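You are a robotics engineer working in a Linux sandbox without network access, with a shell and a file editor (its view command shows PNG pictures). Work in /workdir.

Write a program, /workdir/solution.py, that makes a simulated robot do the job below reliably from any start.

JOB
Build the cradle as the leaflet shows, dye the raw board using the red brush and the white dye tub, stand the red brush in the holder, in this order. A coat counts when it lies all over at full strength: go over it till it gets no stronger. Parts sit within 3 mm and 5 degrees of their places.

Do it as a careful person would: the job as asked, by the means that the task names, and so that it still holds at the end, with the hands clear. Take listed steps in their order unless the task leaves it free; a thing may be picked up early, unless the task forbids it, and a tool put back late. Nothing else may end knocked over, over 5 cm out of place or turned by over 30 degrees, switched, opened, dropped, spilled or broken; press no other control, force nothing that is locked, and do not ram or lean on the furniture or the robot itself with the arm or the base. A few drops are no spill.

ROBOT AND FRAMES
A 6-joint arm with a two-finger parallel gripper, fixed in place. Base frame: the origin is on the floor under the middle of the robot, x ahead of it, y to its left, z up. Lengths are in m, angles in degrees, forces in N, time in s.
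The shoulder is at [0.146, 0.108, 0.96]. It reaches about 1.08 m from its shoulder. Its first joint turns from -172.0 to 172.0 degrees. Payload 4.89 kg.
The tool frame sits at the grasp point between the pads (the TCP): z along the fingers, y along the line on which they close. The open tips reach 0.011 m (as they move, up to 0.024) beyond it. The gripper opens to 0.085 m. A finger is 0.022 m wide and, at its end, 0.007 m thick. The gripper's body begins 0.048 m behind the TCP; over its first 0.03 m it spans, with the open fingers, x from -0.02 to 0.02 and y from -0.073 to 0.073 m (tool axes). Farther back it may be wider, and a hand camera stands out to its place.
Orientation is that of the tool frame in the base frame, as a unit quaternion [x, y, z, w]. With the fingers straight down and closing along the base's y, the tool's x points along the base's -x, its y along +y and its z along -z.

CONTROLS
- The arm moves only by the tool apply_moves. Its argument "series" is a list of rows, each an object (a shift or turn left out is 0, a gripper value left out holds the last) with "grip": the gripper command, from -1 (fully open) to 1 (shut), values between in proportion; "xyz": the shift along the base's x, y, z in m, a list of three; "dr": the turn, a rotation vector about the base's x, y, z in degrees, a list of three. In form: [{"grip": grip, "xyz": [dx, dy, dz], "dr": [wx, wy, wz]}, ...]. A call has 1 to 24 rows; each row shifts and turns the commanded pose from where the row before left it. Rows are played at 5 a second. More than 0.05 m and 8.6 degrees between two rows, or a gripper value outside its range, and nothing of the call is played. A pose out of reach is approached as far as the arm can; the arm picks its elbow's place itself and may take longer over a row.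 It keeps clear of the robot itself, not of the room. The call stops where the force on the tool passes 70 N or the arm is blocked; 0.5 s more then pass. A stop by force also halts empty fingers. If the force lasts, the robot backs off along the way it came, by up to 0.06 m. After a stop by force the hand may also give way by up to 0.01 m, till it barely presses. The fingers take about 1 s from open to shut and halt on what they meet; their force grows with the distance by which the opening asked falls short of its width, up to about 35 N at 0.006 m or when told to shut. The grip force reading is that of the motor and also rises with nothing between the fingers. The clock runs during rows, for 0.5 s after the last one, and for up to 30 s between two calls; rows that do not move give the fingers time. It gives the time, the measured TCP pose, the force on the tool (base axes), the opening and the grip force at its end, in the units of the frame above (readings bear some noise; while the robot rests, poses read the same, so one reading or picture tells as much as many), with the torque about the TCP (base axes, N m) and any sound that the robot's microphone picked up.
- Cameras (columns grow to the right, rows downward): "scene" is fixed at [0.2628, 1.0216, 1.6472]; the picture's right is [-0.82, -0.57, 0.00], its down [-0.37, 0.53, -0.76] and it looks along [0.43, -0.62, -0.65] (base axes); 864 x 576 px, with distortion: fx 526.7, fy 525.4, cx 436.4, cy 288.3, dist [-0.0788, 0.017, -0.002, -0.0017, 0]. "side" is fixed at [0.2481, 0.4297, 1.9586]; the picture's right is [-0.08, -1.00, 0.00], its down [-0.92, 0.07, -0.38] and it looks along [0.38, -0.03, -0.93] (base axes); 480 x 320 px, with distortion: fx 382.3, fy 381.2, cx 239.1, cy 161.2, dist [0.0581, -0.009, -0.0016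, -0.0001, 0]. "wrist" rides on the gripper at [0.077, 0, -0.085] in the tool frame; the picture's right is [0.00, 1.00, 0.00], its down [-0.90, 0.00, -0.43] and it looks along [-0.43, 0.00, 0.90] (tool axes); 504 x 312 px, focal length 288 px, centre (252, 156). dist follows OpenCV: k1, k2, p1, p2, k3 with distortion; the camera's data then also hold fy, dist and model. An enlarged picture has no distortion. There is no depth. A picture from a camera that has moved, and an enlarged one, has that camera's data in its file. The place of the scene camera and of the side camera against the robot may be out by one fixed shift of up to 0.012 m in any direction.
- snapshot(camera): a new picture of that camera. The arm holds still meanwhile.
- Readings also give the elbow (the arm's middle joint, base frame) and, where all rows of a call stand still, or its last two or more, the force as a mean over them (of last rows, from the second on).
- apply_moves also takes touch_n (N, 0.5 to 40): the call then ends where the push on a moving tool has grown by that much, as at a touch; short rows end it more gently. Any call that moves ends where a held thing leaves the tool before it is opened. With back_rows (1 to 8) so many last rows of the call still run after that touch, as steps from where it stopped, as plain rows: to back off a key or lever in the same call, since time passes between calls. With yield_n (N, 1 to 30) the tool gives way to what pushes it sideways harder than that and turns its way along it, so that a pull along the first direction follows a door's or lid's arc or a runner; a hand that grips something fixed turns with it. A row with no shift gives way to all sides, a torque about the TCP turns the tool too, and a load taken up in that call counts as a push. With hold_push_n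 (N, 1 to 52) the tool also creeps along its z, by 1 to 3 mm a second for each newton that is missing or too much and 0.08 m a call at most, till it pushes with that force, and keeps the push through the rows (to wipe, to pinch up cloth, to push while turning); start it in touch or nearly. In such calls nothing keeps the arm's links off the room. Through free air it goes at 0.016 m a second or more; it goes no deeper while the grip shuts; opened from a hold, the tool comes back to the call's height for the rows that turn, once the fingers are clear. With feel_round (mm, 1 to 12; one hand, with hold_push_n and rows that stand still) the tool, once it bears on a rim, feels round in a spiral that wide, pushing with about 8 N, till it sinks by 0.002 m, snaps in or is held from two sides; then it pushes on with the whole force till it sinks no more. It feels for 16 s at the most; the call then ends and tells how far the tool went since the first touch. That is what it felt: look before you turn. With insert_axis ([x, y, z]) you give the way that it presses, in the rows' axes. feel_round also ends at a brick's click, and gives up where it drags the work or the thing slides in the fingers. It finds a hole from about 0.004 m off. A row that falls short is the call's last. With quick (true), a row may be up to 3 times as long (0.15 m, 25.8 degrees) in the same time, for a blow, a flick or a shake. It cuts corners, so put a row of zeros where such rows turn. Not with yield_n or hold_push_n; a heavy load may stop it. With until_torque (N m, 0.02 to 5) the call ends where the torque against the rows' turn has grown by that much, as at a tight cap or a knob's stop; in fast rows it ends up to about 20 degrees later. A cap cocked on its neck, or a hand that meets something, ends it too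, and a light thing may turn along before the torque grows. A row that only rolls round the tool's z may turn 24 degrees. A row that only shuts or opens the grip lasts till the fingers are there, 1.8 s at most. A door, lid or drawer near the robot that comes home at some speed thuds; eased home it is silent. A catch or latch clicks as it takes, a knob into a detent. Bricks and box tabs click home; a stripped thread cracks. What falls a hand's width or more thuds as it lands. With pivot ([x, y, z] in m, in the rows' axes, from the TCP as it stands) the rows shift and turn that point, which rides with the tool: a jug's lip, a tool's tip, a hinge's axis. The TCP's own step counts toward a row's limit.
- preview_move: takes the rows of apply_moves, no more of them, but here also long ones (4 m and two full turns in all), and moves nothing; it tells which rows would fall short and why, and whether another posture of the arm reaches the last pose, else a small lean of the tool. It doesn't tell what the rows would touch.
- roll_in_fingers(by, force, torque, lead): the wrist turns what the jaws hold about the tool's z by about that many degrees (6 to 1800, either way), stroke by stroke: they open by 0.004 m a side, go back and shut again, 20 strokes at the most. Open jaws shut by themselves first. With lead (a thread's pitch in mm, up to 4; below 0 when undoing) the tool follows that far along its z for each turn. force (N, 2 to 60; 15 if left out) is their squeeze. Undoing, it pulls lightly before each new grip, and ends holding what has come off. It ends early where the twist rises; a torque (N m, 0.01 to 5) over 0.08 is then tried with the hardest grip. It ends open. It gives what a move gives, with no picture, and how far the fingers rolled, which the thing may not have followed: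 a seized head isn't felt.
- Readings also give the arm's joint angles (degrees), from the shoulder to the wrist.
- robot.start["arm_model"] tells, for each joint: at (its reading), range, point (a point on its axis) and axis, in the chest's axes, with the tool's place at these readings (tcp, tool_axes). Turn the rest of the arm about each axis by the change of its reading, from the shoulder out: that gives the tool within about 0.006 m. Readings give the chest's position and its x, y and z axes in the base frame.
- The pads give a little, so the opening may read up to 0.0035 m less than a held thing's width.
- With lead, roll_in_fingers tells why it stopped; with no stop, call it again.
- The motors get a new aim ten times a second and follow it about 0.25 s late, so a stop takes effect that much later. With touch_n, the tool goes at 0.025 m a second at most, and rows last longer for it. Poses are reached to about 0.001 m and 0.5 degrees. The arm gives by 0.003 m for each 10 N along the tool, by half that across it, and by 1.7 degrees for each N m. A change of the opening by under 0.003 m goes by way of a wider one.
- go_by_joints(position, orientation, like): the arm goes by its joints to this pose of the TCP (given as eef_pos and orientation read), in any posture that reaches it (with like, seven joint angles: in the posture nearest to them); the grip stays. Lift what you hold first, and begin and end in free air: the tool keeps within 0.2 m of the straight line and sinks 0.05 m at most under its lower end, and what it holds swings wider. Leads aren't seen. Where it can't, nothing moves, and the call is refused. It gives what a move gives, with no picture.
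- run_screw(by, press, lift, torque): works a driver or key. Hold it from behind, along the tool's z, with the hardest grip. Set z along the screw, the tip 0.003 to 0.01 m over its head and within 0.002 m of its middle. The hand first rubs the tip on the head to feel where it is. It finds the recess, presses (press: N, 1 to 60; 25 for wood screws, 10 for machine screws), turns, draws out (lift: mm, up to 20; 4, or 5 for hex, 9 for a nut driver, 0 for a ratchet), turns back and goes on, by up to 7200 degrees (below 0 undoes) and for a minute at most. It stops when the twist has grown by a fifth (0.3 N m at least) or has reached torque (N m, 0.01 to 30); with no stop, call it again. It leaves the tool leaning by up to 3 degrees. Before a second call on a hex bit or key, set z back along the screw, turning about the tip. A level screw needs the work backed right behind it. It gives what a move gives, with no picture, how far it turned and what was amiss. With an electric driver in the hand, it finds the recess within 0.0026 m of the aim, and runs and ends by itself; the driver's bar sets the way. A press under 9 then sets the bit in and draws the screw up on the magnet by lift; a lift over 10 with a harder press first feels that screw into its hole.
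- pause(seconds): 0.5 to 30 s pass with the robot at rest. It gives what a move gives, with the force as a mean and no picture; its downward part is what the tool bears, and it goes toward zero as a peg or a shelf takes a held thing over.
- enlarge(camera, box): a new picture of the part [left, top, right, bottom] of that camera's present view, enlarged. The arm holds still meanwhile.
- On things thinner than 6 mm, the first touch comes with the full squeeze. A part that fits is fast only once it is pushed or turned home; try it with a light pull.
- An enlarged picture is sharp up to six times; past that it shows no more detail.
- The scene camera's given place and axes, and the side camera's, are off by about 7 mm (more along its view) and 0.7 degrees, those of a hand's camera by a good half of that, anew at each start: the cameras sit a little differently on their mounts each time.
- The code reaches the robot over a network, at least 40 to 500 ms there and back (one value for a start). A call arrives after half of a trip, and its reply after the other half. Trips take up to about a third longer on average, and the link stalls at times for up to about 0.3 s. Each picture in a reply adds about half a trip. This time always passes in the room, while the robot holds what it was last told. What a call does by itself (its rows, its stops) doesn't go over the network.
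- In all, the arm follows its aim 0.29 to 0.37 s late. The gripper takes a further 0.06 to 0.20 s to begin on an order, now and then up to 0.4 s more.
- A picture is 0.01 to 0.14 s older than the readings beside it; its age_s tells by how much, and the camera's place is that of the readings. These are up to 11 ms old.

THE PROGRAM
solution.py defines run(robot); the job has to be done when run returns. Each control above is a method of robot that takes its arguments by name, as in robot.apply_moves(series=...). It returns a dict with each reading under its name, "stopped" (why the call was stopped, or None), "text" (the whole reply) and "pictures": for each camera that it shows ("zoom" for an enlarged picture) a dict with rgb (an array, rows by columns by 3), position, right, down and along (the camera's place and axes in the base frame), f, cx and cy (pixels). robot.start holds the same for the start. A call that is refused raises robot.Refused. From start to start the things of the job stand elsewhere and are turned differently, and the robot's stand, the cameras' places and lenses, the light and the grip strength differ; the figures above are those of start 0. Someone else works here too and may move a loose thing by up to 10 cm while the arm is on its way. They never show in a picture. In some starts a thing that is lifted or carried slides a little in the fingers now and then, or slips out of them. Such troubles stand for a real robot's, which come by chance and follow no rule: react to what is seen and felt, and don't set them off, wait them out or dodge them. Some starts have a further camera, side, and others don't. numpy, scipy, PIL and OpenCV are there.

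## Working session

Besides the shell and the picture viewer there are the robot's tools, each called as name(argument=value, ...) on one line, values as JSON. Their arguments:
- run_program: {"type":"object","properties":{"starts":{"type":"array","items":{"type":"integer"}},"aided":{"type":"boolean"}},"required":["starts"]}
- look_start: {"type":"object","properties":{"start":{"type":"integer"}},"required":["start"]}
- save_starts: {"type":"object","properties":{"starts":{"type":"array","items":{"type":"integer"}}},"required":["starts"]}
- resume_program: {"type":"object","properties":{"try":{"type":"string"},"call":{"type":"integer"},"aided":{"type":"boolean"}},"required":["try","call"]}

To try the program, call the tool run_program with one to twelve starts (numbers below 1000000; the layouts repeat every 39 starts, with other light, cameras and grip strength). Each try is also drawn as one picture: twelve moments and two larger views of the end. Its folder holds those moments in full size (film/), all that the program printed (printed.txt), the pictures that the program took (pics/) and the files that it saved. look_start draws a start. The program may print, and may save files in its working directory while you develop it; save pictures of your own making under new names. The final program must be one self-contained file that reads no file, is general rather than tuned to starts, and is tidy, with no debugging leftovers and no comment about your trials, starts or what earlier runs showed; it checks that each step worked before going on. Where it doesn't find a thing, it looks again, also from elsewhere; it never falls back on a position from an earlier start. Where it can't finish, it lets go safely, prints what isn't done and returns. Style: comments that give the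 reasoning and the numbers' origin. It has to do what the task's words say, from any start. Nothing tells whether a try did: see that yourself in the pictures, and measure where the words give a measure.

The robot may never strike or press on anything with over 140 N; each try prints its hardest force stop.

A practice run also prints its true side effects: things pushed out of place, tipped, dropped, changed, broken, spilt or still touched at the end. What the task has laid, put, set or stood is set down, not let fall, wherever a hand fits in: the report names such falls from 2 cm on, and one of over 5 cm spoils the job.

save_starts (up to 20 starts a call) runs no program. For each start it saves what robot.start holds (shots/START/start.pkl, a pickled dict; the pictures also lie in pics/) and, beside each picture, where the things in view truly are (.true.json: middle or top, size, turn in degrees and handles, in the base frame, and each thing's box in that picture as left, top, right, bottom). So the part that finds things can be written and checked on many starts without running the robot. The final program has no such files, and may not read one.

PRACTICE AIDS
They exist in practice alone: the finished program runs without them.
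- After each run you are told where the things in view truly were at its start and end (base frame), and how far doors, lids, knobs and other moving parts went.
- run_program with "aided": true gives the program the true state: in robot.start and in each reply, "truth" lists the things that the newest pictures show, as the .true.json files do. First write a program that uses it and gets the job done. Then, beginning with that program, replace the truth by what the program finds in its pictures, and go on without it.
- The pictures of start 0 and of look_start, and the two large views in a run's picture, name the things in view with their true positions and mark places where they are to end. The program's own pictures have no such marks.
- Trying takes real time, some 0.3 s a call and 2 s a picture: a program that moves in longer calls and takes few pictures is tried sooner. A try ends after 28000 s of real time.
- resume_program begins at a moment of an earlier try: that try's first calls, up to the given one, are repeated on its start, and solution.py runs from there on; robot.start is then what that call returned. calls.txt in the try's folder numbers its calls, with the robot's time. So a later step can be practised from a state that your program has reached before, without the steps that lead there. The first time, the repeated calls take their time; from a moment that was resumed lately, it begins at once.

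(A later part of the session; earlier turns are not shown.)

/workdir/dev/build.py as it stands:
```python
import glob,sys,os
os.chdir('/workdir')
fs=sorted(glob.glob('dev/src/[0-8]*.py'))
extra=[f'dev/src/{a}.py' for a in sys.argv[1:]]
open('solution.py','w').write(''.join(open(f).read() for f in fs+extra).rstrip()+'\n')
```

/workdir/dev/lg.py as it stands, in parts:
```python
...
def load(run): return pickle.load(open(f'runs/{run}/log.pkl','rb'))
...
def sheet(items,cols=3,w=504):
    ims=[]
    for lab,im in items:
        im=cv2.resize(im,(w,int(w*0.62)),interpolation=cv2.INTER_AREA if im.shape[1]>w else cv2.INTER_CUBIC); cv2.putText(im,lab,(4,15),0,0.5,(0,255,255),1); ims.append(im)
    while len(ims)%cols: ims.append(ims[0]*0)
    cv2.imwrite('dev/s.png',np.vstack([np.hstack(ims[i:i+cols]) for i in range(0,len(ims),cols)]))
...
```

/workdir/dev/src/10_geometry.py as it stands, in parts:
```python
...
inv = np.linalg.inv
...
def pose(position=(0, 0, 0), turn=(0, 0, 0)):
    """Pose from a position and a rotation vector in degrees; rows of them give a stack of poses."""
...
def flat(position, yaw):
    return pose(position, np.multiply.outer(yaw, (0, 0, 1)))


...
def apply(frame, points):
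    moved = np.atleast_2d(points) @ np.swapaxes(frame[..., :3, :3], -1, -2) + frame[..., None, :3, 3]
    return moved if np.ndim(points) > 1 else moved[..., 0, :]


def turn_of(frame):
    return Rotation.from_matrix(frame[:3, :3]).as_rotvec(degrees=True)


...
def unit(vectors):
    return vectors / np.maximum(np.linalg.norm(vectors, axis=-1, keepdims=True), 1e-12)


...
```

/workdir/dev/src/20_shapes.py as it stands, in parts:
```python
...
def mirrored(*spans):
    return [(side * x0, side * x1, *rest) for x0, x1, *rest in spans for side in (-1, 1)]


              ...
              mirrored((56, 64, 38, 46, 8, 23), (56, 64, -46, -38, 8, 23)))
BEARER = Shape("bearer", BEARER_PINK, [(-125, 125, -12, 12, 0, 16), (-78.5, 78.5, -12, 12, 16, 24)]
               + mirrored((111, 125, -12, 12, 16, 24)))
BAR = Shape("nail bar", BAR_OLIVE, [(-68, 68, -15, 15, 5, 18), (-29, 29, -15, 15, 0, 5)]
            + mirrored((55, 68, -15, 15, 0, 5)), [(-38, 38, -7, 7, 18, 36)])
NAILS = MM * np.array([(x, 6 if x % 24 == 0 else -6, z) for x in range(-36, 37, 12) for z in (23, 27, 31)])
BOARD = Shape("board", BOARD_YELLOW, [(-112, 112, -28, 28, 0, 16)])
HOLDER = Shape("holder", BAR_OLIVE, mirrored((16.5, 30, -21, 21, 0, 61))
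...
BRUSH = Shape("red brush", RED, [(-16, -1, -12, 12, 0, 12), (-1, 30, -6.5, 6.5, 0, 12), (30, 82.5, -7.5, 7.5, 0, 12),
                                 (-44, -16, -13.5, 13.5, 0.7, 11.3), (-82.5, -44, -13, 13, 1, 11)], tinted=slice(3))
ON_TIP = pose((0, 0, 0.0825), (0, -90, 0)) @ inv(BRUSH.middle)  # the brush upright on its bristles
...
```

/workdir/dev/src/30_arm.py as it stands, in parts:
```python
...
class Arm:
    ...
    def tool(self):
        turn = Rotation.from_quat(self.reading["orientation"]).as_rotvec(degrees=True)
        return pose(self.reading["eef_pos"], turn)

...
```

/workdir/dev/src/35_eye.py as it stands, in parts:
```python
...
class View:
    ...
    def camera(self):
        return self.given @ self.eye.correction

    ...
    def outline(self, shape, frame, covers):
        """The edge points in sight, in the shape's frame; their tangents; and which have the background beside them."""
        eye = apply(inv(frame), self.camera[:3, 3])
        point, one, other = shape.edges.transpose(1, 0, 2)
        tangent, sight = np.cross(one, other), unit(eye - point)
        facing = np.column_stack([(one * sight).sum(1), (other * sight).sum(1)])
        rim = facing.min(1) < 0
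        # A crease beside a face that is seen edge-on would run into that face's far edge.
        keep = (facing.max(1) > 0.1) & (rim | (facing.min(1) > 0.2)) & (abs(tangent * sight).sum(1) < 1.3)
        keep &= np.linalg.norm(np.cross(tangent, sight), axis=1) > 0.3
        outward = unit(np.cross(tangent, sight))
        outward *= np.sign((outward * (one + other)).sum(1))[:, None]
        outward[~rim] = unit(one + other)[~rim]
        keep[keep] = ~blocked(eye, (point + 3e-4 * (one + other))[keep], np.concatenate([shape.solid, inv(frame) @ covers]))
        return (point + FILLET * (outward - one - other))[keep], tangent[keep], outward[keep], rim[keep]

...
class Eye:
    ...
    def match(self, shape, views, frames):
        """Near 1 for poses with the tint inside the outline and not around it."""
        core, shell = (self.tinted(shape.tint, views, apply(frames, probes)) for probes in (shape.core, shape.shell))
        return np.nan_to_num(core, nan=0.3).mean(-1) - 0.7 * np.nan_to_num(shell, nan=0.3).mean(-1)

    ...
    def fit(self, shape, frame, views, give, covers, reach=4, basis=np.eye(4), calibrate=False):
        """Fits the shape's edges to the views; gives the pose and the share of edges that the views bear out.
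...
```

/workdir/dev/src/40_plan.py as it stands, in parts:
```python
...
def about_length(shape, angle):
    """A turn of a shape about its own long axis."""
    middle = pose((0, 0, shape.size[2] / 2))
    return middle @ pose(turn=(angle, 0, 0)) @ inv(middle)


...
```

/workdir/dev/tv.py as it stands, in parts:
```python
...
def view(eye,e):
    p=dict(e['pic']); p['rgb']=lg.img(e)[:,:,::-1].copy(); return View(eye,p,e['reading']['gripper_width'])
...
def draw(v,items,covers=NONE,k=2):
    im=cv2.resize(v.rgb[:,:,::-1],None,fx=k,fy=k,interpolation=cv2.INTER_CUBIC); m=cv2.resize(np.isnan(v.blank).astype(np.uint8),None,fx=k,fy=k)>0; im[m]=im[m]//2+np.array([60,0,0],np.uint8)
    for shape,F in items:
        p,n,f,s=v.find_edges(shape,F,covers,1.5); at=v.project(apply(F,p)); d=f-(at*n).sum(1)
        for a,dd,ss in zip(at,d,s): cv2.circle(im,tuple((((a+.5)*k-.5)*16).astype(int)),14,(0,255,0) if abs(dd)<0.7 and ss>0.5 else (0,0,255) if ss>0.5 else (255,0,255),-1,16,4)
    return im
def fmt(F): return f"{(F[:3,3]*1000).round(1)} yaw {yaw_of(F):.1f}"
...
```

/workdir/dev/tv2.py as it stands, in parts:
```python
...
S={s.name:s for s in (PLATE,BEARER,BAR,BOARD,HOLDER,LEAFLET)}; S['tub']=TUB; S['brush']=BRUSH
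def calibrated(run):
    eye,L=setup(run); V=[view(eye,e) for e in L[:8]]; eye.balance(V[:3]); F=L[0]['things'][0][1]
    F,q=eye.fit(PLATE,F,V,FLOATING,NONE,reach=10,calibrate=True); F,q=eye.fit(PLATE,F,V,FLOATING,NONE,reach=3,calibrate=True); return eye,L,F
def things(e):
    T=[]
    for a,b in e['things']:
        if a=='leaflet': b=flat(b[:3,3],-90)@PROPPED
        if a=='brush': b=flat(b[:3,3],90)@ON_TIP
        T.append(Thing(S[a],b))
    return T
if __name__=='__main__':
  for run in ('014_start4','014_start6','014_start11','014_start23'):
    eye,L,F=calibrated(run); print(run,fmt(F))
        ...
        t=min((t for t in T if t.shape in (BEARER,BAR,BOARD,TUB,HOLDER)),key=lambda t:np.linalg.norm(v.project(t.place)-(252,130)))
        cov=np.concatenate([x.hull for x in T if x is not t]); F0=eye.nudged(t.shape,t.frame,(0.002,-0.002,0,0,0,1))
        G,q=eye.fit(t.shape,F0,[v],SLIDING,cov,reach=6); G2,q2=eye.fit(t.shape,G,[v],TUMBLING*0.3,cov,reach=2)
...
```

```bash
cd /workdir; python3 - <<'E'
p='dev/src/20_shapes.py'; s=open(p).read()
s=s.replace('''[(-125, 125, -12, 12, 0, 16), (-78.5, 78.5, -12, 12, 16, 24)]
               + mirrored((111, 125, -12, 12, 16, 24)))''','''[(-125, 125, -12, 12, 0, 15), (-79, 79, -12, 12, 15, 22.8)]
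               + mirrored((110.7, 125, -12, 12, 15, 22.8)))''')
s=s.replace("(-112, 112, -28, 28, 0, 16)","(-111.8, 111.8, -28, 28, 0, 15.8)")
open(p,'w').write(s)
s=open('dev/tv2.py').read()
s=s.replace("        cov=np.concatenate([x.hull for x in T if x is not t]); F0","        t.frame=pose(F[:3,3]-T[0].place)@t.frame; t.frame[2,3]=F[2,3]+{0:0,8:0.008,9:0.008,19:0.019,20:0.019,55:0.055,56:0.055}.get(round((t.frame[2,3]-F[2,3])*1000),0.004)\n        cov=np.concatenate([x.hull for x in T if x is not t]); F0")
s=s.replace("('014_start4','014_start6','014_start11','014_start23')","('014_start6','014_start11','014_start23')")
open('dev/tv2.py','w').write(s)
E
python3 dev/build.py; python3 dev/tv2.py | cut -c1-100; python3 - <<'E'
import sys; sys.path[:0]=['/workdir','/workdir/dev']
import os; os.chdir('/workdir'); import lg
for r in ('014_start11','014_start23'):
    print([(x['name'][:7],x['centre'],x['foot_top_z']) for x in lg.load(r)[43]['truth'] if x['name'] in('notched bearer','short nail bar','raw board')])
E
```

```text
014_start6 [755.3 138.4 799.5] yaw 89.9
   8 holder holder   [0.3 0.1] 0.1 q0.93 m0.38  6dof [ 0.  -0.1 -2. ] [-0.   0.1  0.1] 
   9 before bearer   [-0.5 -0.3] -0.1 q0.85 m0.65  6dof [-0.1 -1.5 -4.4] [ 0.  -0.9  0. ] 
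  10 hover  bearer   [-0.9 -0.6] -0.0 q0.73 m0.69  6dof [-0.2 -3.6 -2.6] [-0.2 -0.3  0. ] 
  14 left   bearer   [0.7 1.5] -0.0 q0.92 m0.54  6dof [-0.   1.  -0.4] [0.1 0.1 0. ] 
  15 placed bearer   [0.8 0.6] -0.1 q0.97 m0.65  6dof [-0.  -0.1  0.6] [ 0.1  0.3 -0. ] 
  16 before bearer   [ 0.5 -0. ] -0.0 q0.86 m0.65  6dof [-0.1 -1.5 -4.2] [-0.2 -0.7  0. ] 
  17 hover  bearer   [ 0.  -0.3] -0.0 q0.76 m0.65  6dof [ 0.1 -2.1 -1.9] [ 0.1 -0.4 -0. ] 
  21 left   bearer   [0.5 2.3] 0.1 q0.89 m0.58  6dof [0.  0.2 0.2] [-0.   0.2 -0. ] 
  22 placed bearer   [0.9 0.6] -0.0 q0.97 m0.63  6dof [ 0.  -0.1  0.2] [-0.1 -0.1  0. ] 
  23 before nail ba  [-0.3  0.2] -0.3 q0.96 m0.73  6dof [ 0.1  0.  -0.6] [-0.2  0.1 -0. ] nails 0.16
  24 hover  nail ba  [-0.6  0.3] -0.3 q0.94 m0.70  6dof [-0.7  0.1 -1. ] [ 0.1 -0.4  0. ] nails 0.13
  28 left   nail ba  [ 0.4 -0.6] -0.1 q0.96 m0.69  6dof [ 0.8  0.  -1. ] [ 0.1 -0.1  0. ] nails 0.19
  29 before nail ba  [ 0.4 -0.6] -0.3 q0.96 m0.71  6dof [-0.1  0.1 -0.5] [0.3 0.1 0. ] nails 0.18 0.
  30 hover  nail ba  [ 1.7 -0.5] -0.1 q0.97 m0.58  6dof [ 0.1 -0.  -0.1] [ 0.  -0.1  0. ] nails 0.19
  34 left   nail ba  [ 2.6 -0.5] -0.0 q0.84 m0.57  6dof [-2.1  0.1  1. ] [ 0.3 -0.1  0.1] nails 0.27
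  35 placed nail ba  [-0.6 -0.3] -0.0 q0.80 m0.68  6dof [0.  0.  0.6] [ 0.  -0.1 -0. ] nails 0.17 0.
  36 before nail ba  [0.3 0. ] 0.1 q0.94 m0.81  6dof [-0.   0.1 -0.8] [ 0.2  0.4 -0. ] nails 0.16 0.
  37 hover  nail ba  [0.2 0.4] 0.1 q0.92 m0.81  6dof [ 0.   0.2 -0.6] [ 0.1 -0.2  0. ] nails 0.18 0.
  41 left   nail ba  [ 0.6 -0.3] 0.2 q0.81 m0.86  6dof [-0.1  0.   0.6] [ 0.  -0.3 -0. ] nails 0.24 
  42 placed nail ba  [ 0.6 -0.2] 0.1 q0.86 m0.80  6dof [0.  0.  0.3] [ 0.   0.1 -0. ] nails 0.21 0.0
  43 before board    [0.6 0.2] -0.0 q0.91 m0.71  6dof [ 0.2  1.2 -2.4] [ 0.   0.2 -0. ] 
  44 hover  board    [ 0.6 -0.3] 0.1 q0.80 m0.66  6dof [ 0.3  2.8 -1.2] [ 0.3  0.  -0. ] 
  48 left   board    [0.4 2.9] -0.2 q0.97 m0.55  6dof [-0.   0.2 -0.1] [ 0.1 -0.  -0. ] 
  49 placed board    [0.4 0.7] -0.3 q0.92 m0.64  6dof [ 0.   1.  -2.1] [ 0.2  0.2 -0. ] 
  50 tub    white d  [0.5 0.3] 1.0 q0.98 m0.96  6dof [-0.  -0.   0.3] [-0.   0.1 -0. ] 
014_start11 [855.3 288.6 799.7] yaw 89.9
   8 holder holder   [0.3 0.1] 0.0 q0.98 m0.49  6dof [ 0.2  0.  -0.9] [ 0.1  0.1 -0. ] 
   9 before bearer   [0.6 0.7] 0.1 q0.88 m0.60  6dof [0.  0.2 0.1] [ 0.3 -0.4 -0.1] 
  10 hover  bearer   [1.  0.7] 0.2 q0.78 m0.62  6dof [ 0.2  2.9 -2.2] [-0.1  0.3  0. ] 
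  14 left   bearer   [0.4 2.5] 0.0 q0.96 m0.50  6dof [ 0.1 -0.2  0.3] [ 0.2 -0.1 -0. ] 
  15 placed bearer   [0.3 0.4] -0.0 q0.96 m0.63  6dof [-0.1 -0.1  0.7] [-0.2 -0.1 -0. ] 
  16 before bearer   [-0.   0.7] 0.1 q0.92 m0.52  6dof [-0.2  0.1  0.2] [-0.5 -0.3 -0.1] 
  17 hover  bearer   [0.3 0.4] 0.2 q0.77 m0.62  6dof [-0.1  2.9 -2.1] [ 0.   0.3 -0. ] 
  21 left   bearer   [ 0.1 -1.2] -0.2 q0.89 m0.48  6dof [0.  1.  0.4] [-0.1  0.2  0. ] 
  22 placed bearer   [0.3 0.5] -0.3 q0.96 m0.57  6dof [-0.1 -0.3 -1.1] [0.3 0.4 0. ] 
  23 before nail ba  [-0.   0.2] 0.2 q0.94 m0.70  6dof [-0.1  0.   0.1] [ 0.1 -0.   0. ] nails 0.15 
  24 hover  nail ba  [0.1 0.5] 0.2 q0.90 m0.69  6dof [ 0.9  0.5 -2.2] [ 0. -0.  0.] nails 0.14 0.00
  28 left   nail ba  [0.7 0.2] 0.1 q0.86 m0.69  6dof [-0.4  0.   0.9] [0.1 0.1 0.1] nails 0.15 0.00
  29 placed nail ba  [0.2 0.3] 0.2 q0.81 m0.65  6dof [-0.2 -0.   1.3] [-0.1  0.2  0. ] nails 0.17 0.
  30 before nail ba  [-0.1  0. ] 0.5 q0.91 m0.83  6dof [ 0.  -0.  -0.7] [ 0.  -0.1 -0. ] nails 0.18 
  31 hover  nail ba  [ 0.  -0.1] 0.5 q0.90 m0.88  6dof [-0.8  0.8 -1.3] [ 0.1 -0.2 -0. ] nails 0.19 
  35 left   nail ba  [ 1.3 -0.1] -0.0 q0.90 m0.87  6dof [-0.4  0.   0.3] [ 0.2 -0.1 -0. ] nails 0.28
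  36 placed nail ba  [0.4 0.3] 0.1 q0.85 m0.87  6dof [-0.  -0.   0.4] [ 0.1  0.2 -0. ] nails 0.25 0.
  37 before board    [0.6 0.3] -0.5 q0.89 m0.74  6dof [ 0.  -1.2 -2.7] [-0.   0.1 -0. ] 
  38 hover  board    [0.7 0.2] -0.5 q0.91 m0.59  6dof [-0.  -2.  -0.8] [-0.2  0.   0. ] 
  42 left   board    [0.6 3.1] -0.3 q0.96 m0.56  6dof [-0.   0.1 -0.1] [ 0.2 -0.1  0. ] 
  43 placed board    [0.4 1.2] -0.3 q0.97 m0.63  6dof [-0.   0.5 -1.2] [-0. -0. -0.] 
  44 tub    white d  [ 0.4 -0.1] 0.9 q0.96 m0.91  6dof [ 0.1 -0.   0.7] [ 0.4  0.  -0. ] 
014_start23 [904.6 288.8 799.2] yaw 89.9
   8 holder holder   [ 0.3 -0.1] 0.1 q0.95 m0.54  6dof [ 0.3 -0.4 -1. ] [-0.3 -0.1 -0.1] 
   9 before bearer   [-0.4  0.1] -0.2 q0.96 m0.61  6dof [ 0.2  0.4 -0.3] [ 0.3 -0.3 -0. ] 
  10 hover  bearer   [-0.4  0.4] -0.2 q0.80 m0.61  6dof [ 0.1  1.7 -1.5] [-0.1  0.6  0.1] 
  14 left   bearer   [0.1 1.3] -0.2 q0.74 m0.48  6dof [ 0.  -0.6  1.1] [ 0.1  0.1 -0. ] 
  15 placed bearer   [0.3 0.7] -0.3 q0.87 m0.49  6dof [ 0.  -0.6  1.4] [ 1.1 -0.4 -0. ] 
  16 before bearer   [0.3 0. ] -0.4 q0.92 m0.50  6dof [-0.2  0.1  0.6] [ 0.1  0.5 -0.1] 
  17 hover  bearer   [ 0.3 -0. ] -0.4 q0.79 m0.66  6dof [ 0.5  3.2 -1.7] [-0.2 -0.1  0. ] 
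  21 left   bearer   [0.2 3.3] -0.1 q0.91 m0.53  6dof [ 0.1 -0.7  0.6] [-0.3  0.1 -0. ] 
  22 placed bearer   [0.3 0.7] -0.1 q0.97 m0.56  6dof [ 0.2  0.1 -0.2] [-0.4  0.  -0. ] 
  23 before nail ba  [-0.1  0.9] 0.3 q0.96 m0.71  6dof [ 0.   0.  -0.4] [0.  0.2 0. ] nails 0.14 0.0
  24 hover  nail ba  [-0.1  1.2] 0.3 q0.93 m0.70  6dof [ 0.5 -0.1 -1.3] [-0.4 -0.2  0. ] nails 0.11 
  28 left   nail ba  [1.  0.1] 0.0 q0.81 m0.67  6dof [-0.8  0.1  1.7] [0.1 0.1 0. ] nails 0.12 0.00
  29 placed nail ba  [ 0.4 -0.5] 0.1 q0.80 m0.71  6dof [-0.1  0.   1. ] [-0.1  0.1 -0.1] nails 0.15 
  30 before nail ba  [-0.1  0.5] -0.1 q0.96 m0.80  6dof [ 0.  -0.  -0.5] [-0.  0.  0.] nails 0.15 0.
  31 hover  nail ba  [0.2 1.1] -0.1 q0.93 m0.88  6dof [-0.3  1.  -1. ] [-0.3 -0.1 -0. ] nails 0.19 0
  35 left   nail ba  [ 1.6 -0.3] -0.1 q0.85 m0.84  6dof [-0.6  0.   1. ] [ 0.1  0.5 -0. ] nails 0.23
  36 placed nail ba  [1.6 0.1] -0.3 q0.93 m0.85  6dof [-0.   0.1 -0. ] [ 0.2 -0.   0. ] nails 0.22 0
  37 before board    [0.3 1. ] -0.4 q0.94 m0.73  6dof [ 0.3 -0.8 -2. ] [ 0.  -0.1  0. ] 
  38 hover  board    [ 0.8 -1.1] -0.3 q0.98 m0.56  6dof [ 0.1 -0.4 -0.2] [-0. -0. -0.] 
  42 left   board    [0.9 3.8] -0.3 q0.95 m0.56  6dof [-0.  -0.6  0.3] [ 0.2  0.  -0. ] 
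  43 placed board    [0.9 0.8] -0.3 q0.97 m0.56  6dof [ 0.   0.5 -0.8] [ 0.2  0.2 -0. ] 
  44 tub    white d  [0.2 0.1] 0.9 q0.94 m0.91  6dof [-0.3  0.2  1. ] [-0.1  0.2 -0. ] 
[('notched', [0.897, 0.289, 0.821], [0.809, 0.833]), ('short n', [0.855, 0.194, 0.838], [0.82, 0.856]), ('notched', [0.813, 0.289, 0.821], [0.809, 0.833]), ('short n', [0.855, 0.384, 0.838], [0.82, 0.856]), ('raw boa', [0.855, 0.29, 0.864], [0.856, 0.873])]
[('notched', [0.947, 0.29, 0.821], [0.809, 0.833]), ('short n', [0.905, 0.196, 0.838], [0.82, 0.856]), ('notched', [0.863, 0.29, 0.821], [0.809, 0.833]), ('short n', [0.905, 0.386, 0.838], [0.82, 0.856]), ('raw boa', [0.904, 0.291, 0.864], [0.856, 0.873])]
```

```bash
cd /workdir; sed -i 's/-12, 12, 0, 15)/-11.9, 11.9, 0, 15)/; s/-12, 12, 15, 22.8)/-11.9, 11.9, 15, 22.8)/g; s/-15, 15, 5, 18/-14.9, 14.9, 5, 18/; s/-15, 15, 0, 5/-14.9, 14.9, 0, 5/g; s/-28, 28, 0, 15.8/-27.9, 27.9, 0, 15.8/' dev/src/20_shapes.py; python3 dev/build.py; cat > dev/tv3.py <<'E'
from tv2 import *
ims=[]
for run in ('014_start4','014_start6','014_start11','014_start23'):
    eye,L,F=calibrated(run); print(run,fmt(F)); off=None
    for i,e in enumerate(L):
        if not e['held'] or e['cam']!='wrist' or e['tag'] in('coat',) or (e['tag']=='over board' and i%4): continue
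        v=view(eye,e); T=things(e); off=F[:3,3]-T[0].place; sh=S[e['held'][0]]; r=e['reading']; tool=v.camera@inv(eye.mount)
        G0=tool@inv(e['held'][1])
        if sh is BRUSH: G0=G0@flat((0,0,0),90)@ON_TIP; G0=G0@about_length(BRUSH,90)
        t=min((t for t in T if t.shape is sh),key=lambda t:np.linalg.norm(t.place-G0[:3,3])); cov=np.concatenate([x.hull for x in T if x is not t])
        tr=min((x for x in e['truth'] if x['name'].endswith(sh.name.split()[-1]) and 'centre' in x),key=lambda x:np.linalg.norm(x['centre']-G0[:3,3]))
        hc={BEARER:.012,BAR:.018,BOARD:.0083,BRUSH:.006}[sh]
        G,q=eye.fit(sh,G0,[v],np.array([0.003,0.0004,0.003,0.3,2,0.3]),cov,reach=10,basis=tool)
        c=lambda G:apply(G,(0,0,hc))
        loc=lambda d:(G0[:3,:3].T@d*1000).round(1)
        print(f"  {i:2} {e['tag']:7}{sh.name[:7]:8} moved",loc(c(G)-c(G0)),turn_of(inv(G0)@G).round(1),f'q{q:.2f} m{eye.match(sh,[v],G):.2f}',' err',loc(c(G)-off-tr['centre']),tr['tilt'])
        if run=='014_start6' or sh is BRUSH and run=='014_start11': ims.append((f'{i}',draw(v,[(sh,G)],cov)))
lg.sheet([ims[k] for k in (1,2,7,8,13,14,16,-3,-1)],3,620)
E
python3 dev/tv3.py
```

```text
014_start4 [905.7 189.9 799.6] yaw 89.9
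  11 grippedbearer   moved [-0.3 -0.4  0.9] [ 0.   0.8 -0.2] q0.66 m0.53  err [0.7 0.1 0.7] 0
  12 lifted bearer   moved [-0.5 -0.3  0.7] [ 0.   0.8 -0.3] q0.65 m0.55  err [0.9 0.1 0.4] 0
  13 over   bearer   moved [-0.1 -0.3  0.5] [ 0.   0.2 -0.2] q0.75 m0.52  err [1.6 0.6 0.8] 0
  18 grippedbearer   moved [-0.  -0.1 -0.9] [ 0.  -1.1 -0.1] q0.88 m0.46  err [ 0.9 -0.2 -1.3] 5
  19 lifted bearer   moved [-0.  -0.2  0.3] [ 0.  -0.7 -0.1] q0.85 m0.45  err [ 0.3  0.6 -0. ] 5
  26 grippedbearer   moved [-0.2  0.4 -0.2] [-0.   0.4  0.1] q0.83 m0.53  err [-1.   1.1 -0.2] 0
  27 lifted bearer   moved [ 0.  -0.3 -1.5] [ 0.  -0.8  0.2] q0.27 m0.16  err [ 1.1 -6.7 47.9] 0
  28 over   bearer   moved [ 0.4 -0.  -1.1] [ 0.  -0.5  0. ] q0.10 m0.10  err [-1.7 84.7 18.3] 0
  33 grippednail ba  moved [ 0.8 -0.3 -0.6] [ 0.  -0.1 -0. ] q0.98 m0.67  err [1.2 0.9 0. ] 0
  34 lifted nail ba  moved [ 0.5 -0.3 -0.2] [ 0.  -0.1  0. ] q0.97 m0.57  err [0.4 0.  0.4] 0
  35 over   nail ba  moved [ 0.7 -0.3 -0. ] [ 0.   0.  -0.1] q0.93 m0.62  err [1.5 0.4 0.4] 0
  40 grippednail ba  moved [0.4 0.3 0.2] [-0.   0.3 -0.1] q0.95 m0.69  err [ 0.6 -0.1  0.4] 0
  41 lifted nail ba  moved [ 0.  -0.3 -0.1] [ 0.  -0.1  0.1] q0.17 m0.25  err [-1.1  4.5 49. ] 0
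  42 over   nail ba  moved [-0.1  0.1 -1. ] [-0.  -0.4 -0. ] q0.06 m0.07  err [120.7 139.2  40.2] 0
014_start6 [755.3 138.4 799.5] yaw 89.9
  11 grippedbearer   moved [ 0.1 -1.5 -1.4] [0.1 0.8 0.1] q0.69 m0.49  err [-0.3 -0.2 -1. ] 0
  12 lifted bearer   moved [-0.1 -1.3 -0.6] [0.1 0.9 0.1] q0.71 m0.46  err [-0.5 -0.5 -0.4] 0
  13 over   bearer   moved [ 0.1 -1.5  0.2] [0.1 0.2 0. ] q0.86 m0.43  err [ 1.  -0.5  0.4] 0
  18 grippedbearer   moved [ 0.  -1.4 -1.1] [0.1 0.8 0.1] q0.70 m0.46  err [-0.6 -0.5 -0.8] 0
  19 lifted bearer   moved [ 0.1 -1.4 -0.5] [0.1 0.3 0.1] q0.85 m0.45  err [-1.3 -0.3 -0.2] 0
  20 over   bearer   moved [ 0.2 -1.5  0.2] [ 0.1 -0.1 -0. ] q0.74 m0.45  err [-0.2 -0.5  0.1] 0
  25 grippednail ba  moved [ 0.1 -1.6 -0.4] [ 0.1 -0.   0.1] q0.95 m0.52  err [ 0.1 -1.3 -0.1] 0
  26 lifted nail ba  moved [ 0.1 -1.5 -0.1] [0.1 0.  0.1] q0.87 m0.54  err [ 0.1 -1.   0.1] 0
  27 over   nail ba  moved [ 0.  -1.5 -4.7] [0.1 0.8 0. ] q0.93 m0.58  err [0.1 0.2 1.3] 1
  31 grippednail ba  moved [ 0.8 -1.   0. ] [-0.  -0.1  0.6] q0.87 m0.22  err [0.3 1.4 0.5] 0
  32 lifted nail ba  moved [ 1.  -1.1 -0.1] [ 0.  -0.   0.6] q0.91 m0.29  err [0.7 0.8 0.7] 0
  33 over   nail ba  moved [ 0.8 -1.  -1.9] [0.  1.1 0.5] q0.78 m0.30  err [-0.2  0.9  0.4] 1
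  38 grippednail ba  moved [-0.  -1.4 -0. ] [ 0.1 -0.   0.2] q0.81 m0.53  err [ 0.9 -0.1  0.3] 0
  39 lifted nail ba  moved [-0.1 -1.4  0.2] [ 0.1 -0.2  0.2] q0.86 m0.52  err [ 0.9 -0.5  0.6] 0
  40 over   nail ba  moved [-0.1 -1.4  0. ] [ 0.1 -0.1  0.1] q0.85 m0.55  err [0.5 0.7 0.2] 0
  45 grippedboard    moved [ 1.2 -1.7  0. ] [-0.1 -0.4 -0.4] q0.88 m0.56  err [ 0.8 -0.2  0.2] 0
  46 lifted board    moved [ 0.7 -1.7  0.1] [-0.1 -0.5 -0.4] q0.88 m0.56  err [ 0.1 -0.  -0.1] 0
  47 over   board    moved [ 1.4 -1.8 -0.1] [ 0.  -0.5 -0.4] q0.83 m0.56  err [ 1.2  0.1 -0.5] 0
  54 brush grippedred bru  moved [ 1. -2. -1.] [-0.  -0.1  0.2] q0.25 m0.40  err [ 2.7 -4.2 -1.2] 0
  55 brush liftedred bru  moved [-15.2  -0.5  10.1] [-0.   5.5  0.2] q0.15 m0.51  err [-13.7  -2.2   9.9] 0
014_start11 [855.3 288.6 799.7] yaw 89.9
  11 grippedbearer   moved [-0.1  0.9 -0.3] [-0.1 -0.1  0.1] q0.94 m0.45  err [ 0.1  0.5 -0.1] 0
  12 lifted bearer   moved [-0.1  0.9 -0.3] [-0.1 -0.2  0.1] q0.97 m0.45  err [0.1 0.7 0.3] 0
  13 over   bearer   moved [-0.1  1.  -0. ] [-0.1 -0.3  0. ] q0.94 m0.44  err [ 0.5  0.6 -0.2] 0
  18 grippedbearer   moved [-0.7  1.1  0.1] [-0.1 -0.2  0.2] q0.78 m0.51  err [-0.3 -0.  -0.7] 4
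  19 lifted bearer   moved [-0.7  1.1  0.6] [-0.1 -0.   0.2] q0.90 m0.53  err [ 0.   0.2 -0.1] 4
  20 over   bearer   moved [-0.6  1.  -0. ] [-0.1 -0.5  0.2] q0.90 m0.49  err [ 1.5  0.5 -0.3] 1
  25 grippednail ba  moved [ 0.6  0.9 -0.8] [-0.  -0.5  0.3] q0.96 m0.67  err [ 0.8  0.1 -0.4] 0
  26 lifted nail ba  moved [0.1 1.  0.4] [-0.1 -0.2  0.3] q0.97 m0.68  err [-0.1 -0.2  1. ] 0
  27 over   nail ba  moved [0.6 0.9 0.1] [-0.   0.1  0.3] q0.91 m0.66  err [ 0.7 -0.2  0.6] 0
  32 grippednail ba  moved [ 0.1 -1.  -0.5] [0.1 0.5 0.1] q0.94 m0.64  err [-0.3 -1.  -0.1] 0
  33 lifted nail ba  moved [ 0.1 -0.9 -0.1] [0.1 0.3 0.1] q0.97 m0.66  err [-0.4 -0.4 -0. ] 0
  34 over   nail ba  moved [ 0.3 -0.8 -0.8] [0.  0.9 0.2] q0.91 m0.63  err [-0.1  0.4 -0.1] 0
  39 grippedboard    moved [ 1.  -0.9 -0.2] [-0.2  0.3  0.1] q0.79 m0.55  err [0.2 0.6 0.4] 0
  40 lifted board    moved [ 0.4 -0.9 -0.1] [-0.2  0.3  0. ] q0.70 m0.55  err [-0.5  0.4  0.1] 0
  41 over   board    moved [ 0.9 -1.   0. ] [-0.2  0.3  0. ] q0.76 m0.56  err [ 0.7 -0.2 -0.7] 0
  48 brush grippedred bru  moved [ 1.8 -2.2 -6.7] [-0.  -0.5  0.1] q0.12 m0.40  err [ 2.9 -3.  -8.4] 0
  49 brush liftedred bru  moved [-0.5 -0.4 -3. ] [-0.   0.1  0.6] q0.15 m0.44  err [ 0.6 -1.3 -4.6] 0
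  51 over tubred bru  moved [-3.9 -0.2 -3.6] [0.  1.  0.4] q0.24 m0.45  err [-1.9 -1.7 -4.9] 0
  52 over boardred bru  moved [-21.3   0.3   6.3] [ 0.  11.6  0. ] q0.15 m0.58  err [-20.1  -0.9   4.7] 0
  55 over tubred bru  moved [-3.9 -0.1 -2.6] [0.  0.1 0.1] q0.24 m0.47  err [-2.3 -1.2 -4. ] 0
  56 over boardred bru  moved [-19.9   0.4   7.3] [ 0.  14.4 -0. ] q0.14 m0.60  err [-18.6  -1.2   5.7] 0
  59 over tubred bru  moved [-3.1 -0.1 -1.4] [0.  1.4 0.2] q0.21 m0.46  err [-1.2 -1.5 -3.5] 0
  60 over boardred bru  moved [-16.9   0.5   6. ] [ 0.  10.7 -0. ] q0.13 m0.55  err [-15.3  -0.9   3.9] 0
  63 over holderred bru  moved [-0.8 -0.4 -5.7] [ 0.  -0.3  0.6] q0.26 m0.42  err [ 0.4 -1.2 -7.1] 0
014_start23 [904.6 288.8 799.2] yaw 89.9
  11 grippedbearer   moved [-0.4  0.4  0.7] [-0.1 -0.  -0. ] q0.63 m0.50  err [-1.2 -0.8  1. ] 0
  12 lifted bearer   moved [-0.4  0.3  0.7] [ 0. -0.  0.] q0.71 m0.48  err [-1.  -0.8  0.9] 0
  13 over   bearer   moved [-0.2  0.4  0.7] [-0.  -0.1  0.1] q0.63 m0.50  err [-0.3 -0.2  0.7] 1
  18 grippedbearer   moved [-0.8 -0.9  0. ] [0.1 0.3 0.1] q0.71 m0.51  err [0.2 0.3 0.1] 0
  19 lifted bearer   moved [-0.7 -0.9 -0.2] [0.1 0.4 0.1] q0.86 m0.49  err [ 0.6 -0.7 -0.4] 0
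  20 over   bearer   moved [-0.9 -0.9  0.1] [0.  0.5 0.1] q0.82 m0.48  err [ 0.4 -0.4  0.4] 0
  25 grippednail ba  moved [ 0.9  0.8 -0.1] [-0.  -0.4  0.2] q0.95 m0.67  err [0.1 0.1 0. ] 0
  26 lifted nail ba  moved [0.5 0.8 0.5] [-0.  -0.5  0.2] q0.97 m0.69  err [0.3 0.2 0.2] 0
  27 over   nail ba  moved [0.9 0.8 0.5] [-0.  -0.1  0.2] q0.91 m0.65  err [1.  0.2 0.1] 0
  32 grippednail ba  moved [ 0.1 -0.8 -0.3] [0.  0.3 0.1] q0.90 m0.62  err [ 0.6 -0.6  0.1] 0
  33 lifted nail ba  moved [ 0.2 -0.8 -0.4] [0.  0.6 0.1] q0.95 m0.62  err [ 0.2 -0.1  0.1] 0
  34 over   nail ba  moved [ 0.2 -0.8 -0.1] [0.  0.6 0.1] q0.92 m0.58  err [0.4 0.6 0.6] 0
  39 grippedboard    moved [ 0.5 -0.7  0.1] [-0.1 -0.2  0.1] q0.66 m0.49  err [-0.6  0.   1. ] 0
  40 lifted board    moved [ 0.5 -0.7  0.2] [-0.1 -0.2  0.1] q0.65 m0.53  err [-0.   0.4  0.5] 0
  41 over   board    moved [ 0.4 -0.8  0.1] [-0.  -0.1  0.1] q0.69 m0.53  err [ 0.6 -0.4 -0.4] 0
  48 brush grippedred bru  moved [-2.9  0.3  1.6] [ 0.   0.1 -0. ] q0.25 m0.49  err [-6.  -0.8  2. ] 0
  49 brush liftedred bru  moved [-0.5 -0.5 -4.2] [-0.   0.4  0.7] q0.16 m0.44  err [-2.7 -1.5 -4. ] 0
  51 over tubred bru  moved [ 5.3 -1.3 -1.6] [-0.1 -4.9  0.7] q0.14 m0.45  err [ 2.2 -2.9 -1.3] 0
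  52 over boardred bru  moved [-21.5   0.6  10.5] [ 0.  12.5  0. ] q0.14 m0.60  err [-24.   -0.6  10.7] 0
  55 over tubred bru  moved [ 0.9 -0.6 -1.8] [ 0.  -1.7  0.4] q0.15 m0.47  err [-1.5 -1.8 -2. ] 0
  56 over boardred bru  moved [-21.4   0.5  10.6] [ 0.  11.4 -0. ] q0.16 m0.64  err [-23.6  -0.7  11. ] 0
  59 over tubred bru  moved [ 0.6 -0.  -1.6] [ 0.  -2.4  0.2] q0.19 m0.44  err [-2.  -1.1 -0.8] 0
  60 over boardred bru  moved [-20.7   0.5  10.4] [ 0.  11.3 -0. ] q0.16 m0.61  err [-23.2  -0.4  10.5] 0
  63 over holderred bru  moved [ 2.6 -1.  -2.6] [-0.  -2.9  0.5] q0.12 m0.49  err [ 0.7 -2.  -1.8] 0
```

View /workdir/dev/s.png

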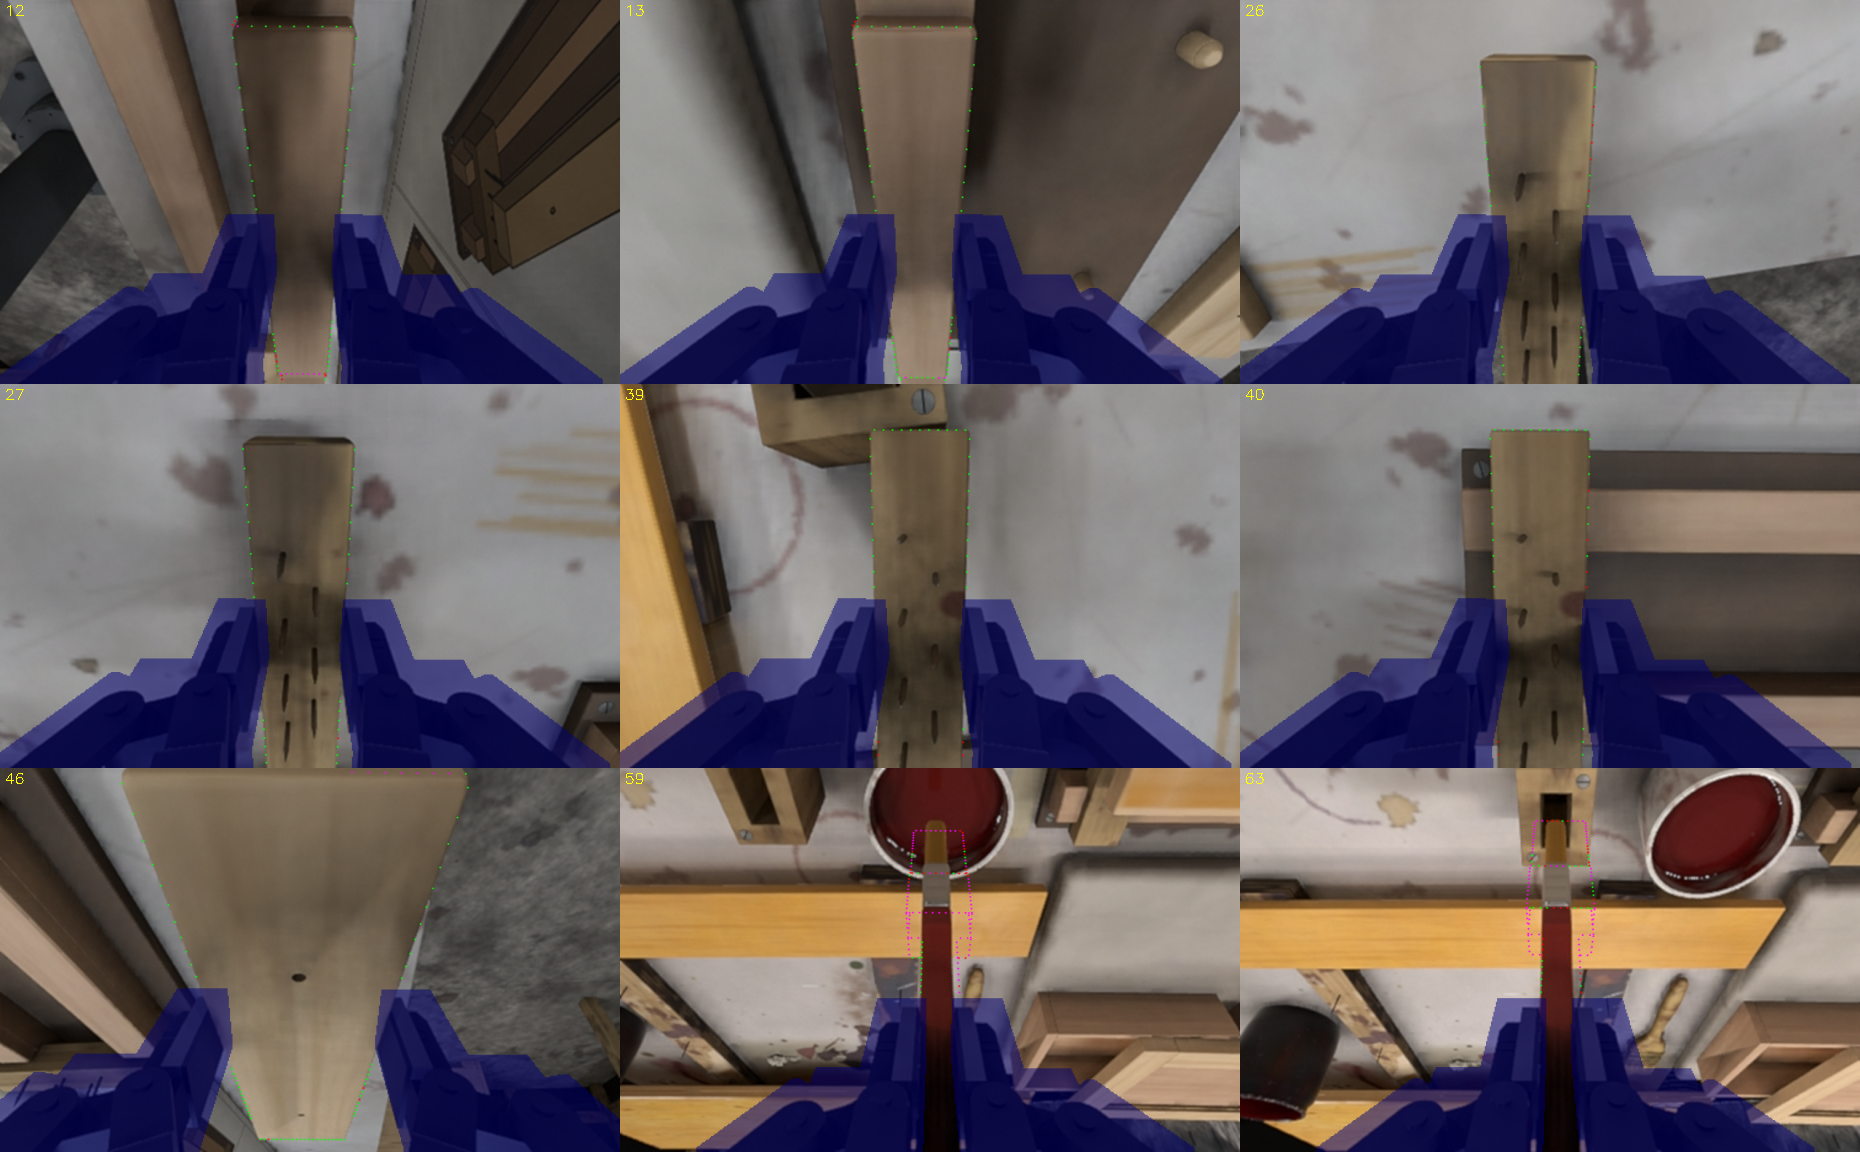

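```bash
cd /workdir; python3 - <<'E'
p='dev/src/35_eye.py'; s=open(p).read()
old=s[s.index("        # A crease beside a face that is seen edge-on"):s.index("        outward = unit(np.cross(tangent, sight))")]
new='''        # The two edges of a face that shows as a sliver (a face is some 12 mm high) run into each other.
        sliver = np.where(rim, facing.max(1), facing.min(1)) * 0.012 * self.focal / np.linalg.norm(eye - point, axis=1)
        keep = (facing.max(1) > 0) & (sliver > np.where(rim, 1.2, 2.4))
        keep &= abs((tangent * sight).sum(1)) < 0.95
'''
s=s.replace(old,new); open(p,'w').write(s)
s=open('dev/tv3.py').read()
s=s.replace("G0=G0@flat((0,0,0),90)@ON_TIP; G0=G0@about_length(BRUSH,90)","G0=G0@flat((0,0,0),90)@ON_TIP").replace("[0.003,0.0004,0.003,0.3,2,0.3]","[0.003,0.0015,0.003,0.5,2,0.5]").replace("        v=view(eye,e); T=","        if e['held'][0]!='brush' and run!='014_start6': continue\n        v=view(eye,e); T=").replace("(1,2,7,8,13,14,16,-3,-1)],3","(7,8,18,-4,-2,-1)],3")
open('dev/tv3.py','w').write(s)
E
python3 dev/build.py; python3 dev/tv3.py
```

```text
014_start4 [905.7 189.9 799.6] yaw 89.9
014_start6 [755.3 138.5 799.5] yaw 90.0
  11 grippedbearer   moved [ 0.1 -1.5 -1.5] [0.1 1.  0.1] q0.70 m0.49  err [-0.4 -0.2 -1.2] 0
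  12 lifted bearer   moved [ 0.1 -1.5  0.2] [ 0.1  0.1 -0. ] q0.82 m0.48  err [-0.4 -0.7  0.4] 0
  13 over   bearer   moved [ 0.1 -1.5  0.2] [ 0.   0.2 -0. ] q0.86 m0.43  err [ 1.  -0.5  0.3] 0
  18 grippedbearer   moved [-0.  -1.4 -1.1] [0.1 0.8 0. ] q0.71 m0.47  err [-0.7 -0.5 -0.8] 0
  19 lifted bearer   moved [ 0.1 -1.5 -0.4] [0.1 0.3 0. ] q0.89 m0.45  err [-1.3 -0.3 -0.2] 0
  20 over   bearer   moved [ 0.1 -1.6  0.1] [ 0.  -0.  -0.1] q0.74 m0.44  err [-0.2 -0.6 -0. ] 0
  25 grippednail ba  moved [ 0.8 -1.6 -0.5] [ 0. -0.  0.] q0.97 m0.52  err [ 0.7 -1.4 -0.2] 0
  26 lifted nail ba  moved [ 0.2 -1.6  0.1] [ 0.  -1.4  0.1] q0.77 m0.52  err [ 0.3 -1.1  0.2] 0
  27 over   nail ba  moved [ 0.9 -1.6 -4.9] [ 0.  1. -0.] q0.86 m0.56  err [0.9 0.2 1.1] 1
  31 grippednail ba  moved [ 0.7 -1.3  0.1] [-0.1 -0.1  0.3] q0.90 m0.20  err [0.2 1.1 0.5] 0
  32 lifted nail ba  moved [ 0.9 -1.4 -0.1] [-0.1 -0.1  0.3] q0.92 m0.30  err [0.6 0.4 0.7] 0
  33 over   nail ba  moved [ 0.8 -1.4 -1.9] [-0.1  1.1  0.1] q0.79 m0.30  err [-0.3  0.5  0.3] 1
  38 grippednail ba  moved [-0.2 -1.6 -0. ] [ 0.  -0.1 -0. ] q0.90 m0.53  err [ 0.8 -0.3  0.2] 0
  39 lifted nail ba  moved [-0.1 -1.6  0. ] [ 0. -0. -0.] q0.92 m0.53  err [ 0.8 -0.7  0.4] 0
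  40 over   nail ba  moved [-0.2 -1.5  0.1] [-0.  -0.4 -0. ] q0.92 m0.56  err [0.4 0.5 0.3] 0
  45 grippedboard    moved [ 1.2 -1.9  0.1] [ 0.  -0.4 -0.5] q0.90 m0.55  err [ 0.8 -0.3  0.1] 0
  46 lifted board    moved [ 1.2 -1.8  0.1] [-0.  -0.4 -0.5] q0.85 m0.56  err [ 0.6 -0.2 -0.1] 0
  47 over   board    moved [ 1.3 -1.9 -0. ] [ 0.1 -0.5 -0.4] q0.84 m0.57  err [ 1.2 -0.  -0.5] 0
  54 brush grippedred bru  moved [0.8 0.5 1.5] [ 0.   0.  -1.4] q0.64 m0.60  err [ 2.5  0.6 -0.7] 0
  55 brush liftedred bru  moved [-2.2 -1.7  1.6] [ 0.   0.2 -0.3] q0.68 m0.65  err [-0.8 -1.5 -0.1] 0
014_start11 [855.3 288.6 799.7] yaw 89.9
  48 brush grippedred bru  moved [ 0.3 -1.   1.1] [-0.  -0.1 -1.7] q0.61 m0.68  err [1.4 0.7 0.3] 0
  49 brush liftedred bru  moved [-2.1 -3.1  1. ] [ 0.   0.1 -2.4] q0.63 m0.68  err [-1.  -1.5  0. ] 0
  51 over tubred bru  moved [-0.8 -1.7  1. ] [ 0.  -0.  -0.6] q0.67 m0.68  err [ 1.2 -0.4 -0.5] 0
  52 over boardred bru  moved [-3.7 -4.2  1. ] [ 0.  -0.  -0.3] q0.68 m0.68  err [-2.4 -2.6 -0.2] 0
  55 over tubred bru  moved [-0.7 -1.6  1. ] [ 0.   0.  -0.7] q0.66 m0.68  err [ 1.  -0.1 -0.1] 0
  56 over boardred bru  moved [-3.2 -3.9  1. ] [ 0.  -0.  -0.5] q0.68 m0.67  err [-2.  -2.3 -0.6] 0
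  59 over tubred bru  moved [-0.9 -1.7  1. ] [ 0.   0.  -0.6] q0.68 m0.68  err [ 1.1  0.5 -0.4] 0
  60 over boardred bru  moved [-3.7 -4.3  1. ] [ 0.  -0.  -0.6] q0.69 m0.69  err [-2.1 -2.1 -0.4] 0
  63 over holderred bru  moved [-2.4 -3.   0.9] [ 0.   0.1 -0.7] q0.69 m0.69  err [-1.1 -1.7  0.2] 0
014_start23 [904.5 288.8 799.2] yaw 89.9
  48 brush grippedred bru  moved [ 2.5 -0.9  0.8] [-0.  -0.1 -1.9] q0.65 m0.67  err [-0.6 -1.3 -0.2] 0
  49 brush liftedred bru  moved [-0.3 -3.2  0.9] [ 0.  -0.  -1.1] q0.64 m0.68  err [-2.6 -3.4 -0.1] 0
  51 over tubred bru  moved [ 3.3 -0.   1.1] [ 0.  -0.1 -2.1] q0.70 m0.67  err [ 0.2 -0.3 -0.5] 0
  52 over boardred bru  moved [-2.  -4.8  0.9] [ 0.  0. -1.] q0.65 m0.67  err [-4.5 -5.1 -0.2] 0
  55 over tubred bru  moved [ 2.5 -0.7  1.1] [ 0.  -0.1 -2.6] q0.71 m0.67  err [ 0.2 -0.5 -0.1] 0
  56 over boardred bru  moved [-1.7 -4.6  0.9] [ 0.  0. -1.] q0.65 m0.68  err [-3.9 -4.9 -0.4] 0
  59 over tubred bru  moved [ 2.9 -0.5  1.1] [ 0.  -0.1 -2.7] q0.70 m0.67  err [ 0.3 -1.2  0.1] 0
  60 over boardred bru  moved [-2.2 -5.   0.9] [ 0.   0.  -1.2] q0.65 m0.67  err [-4.7 -5.2  0. ] 0
  63 over holderred bru  moved [-0.5 -3.4  0.9] [ 0.  -0.  -3.1] q0.67 m0.68  err [-2.4 -4.2 -0.1] 0
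```

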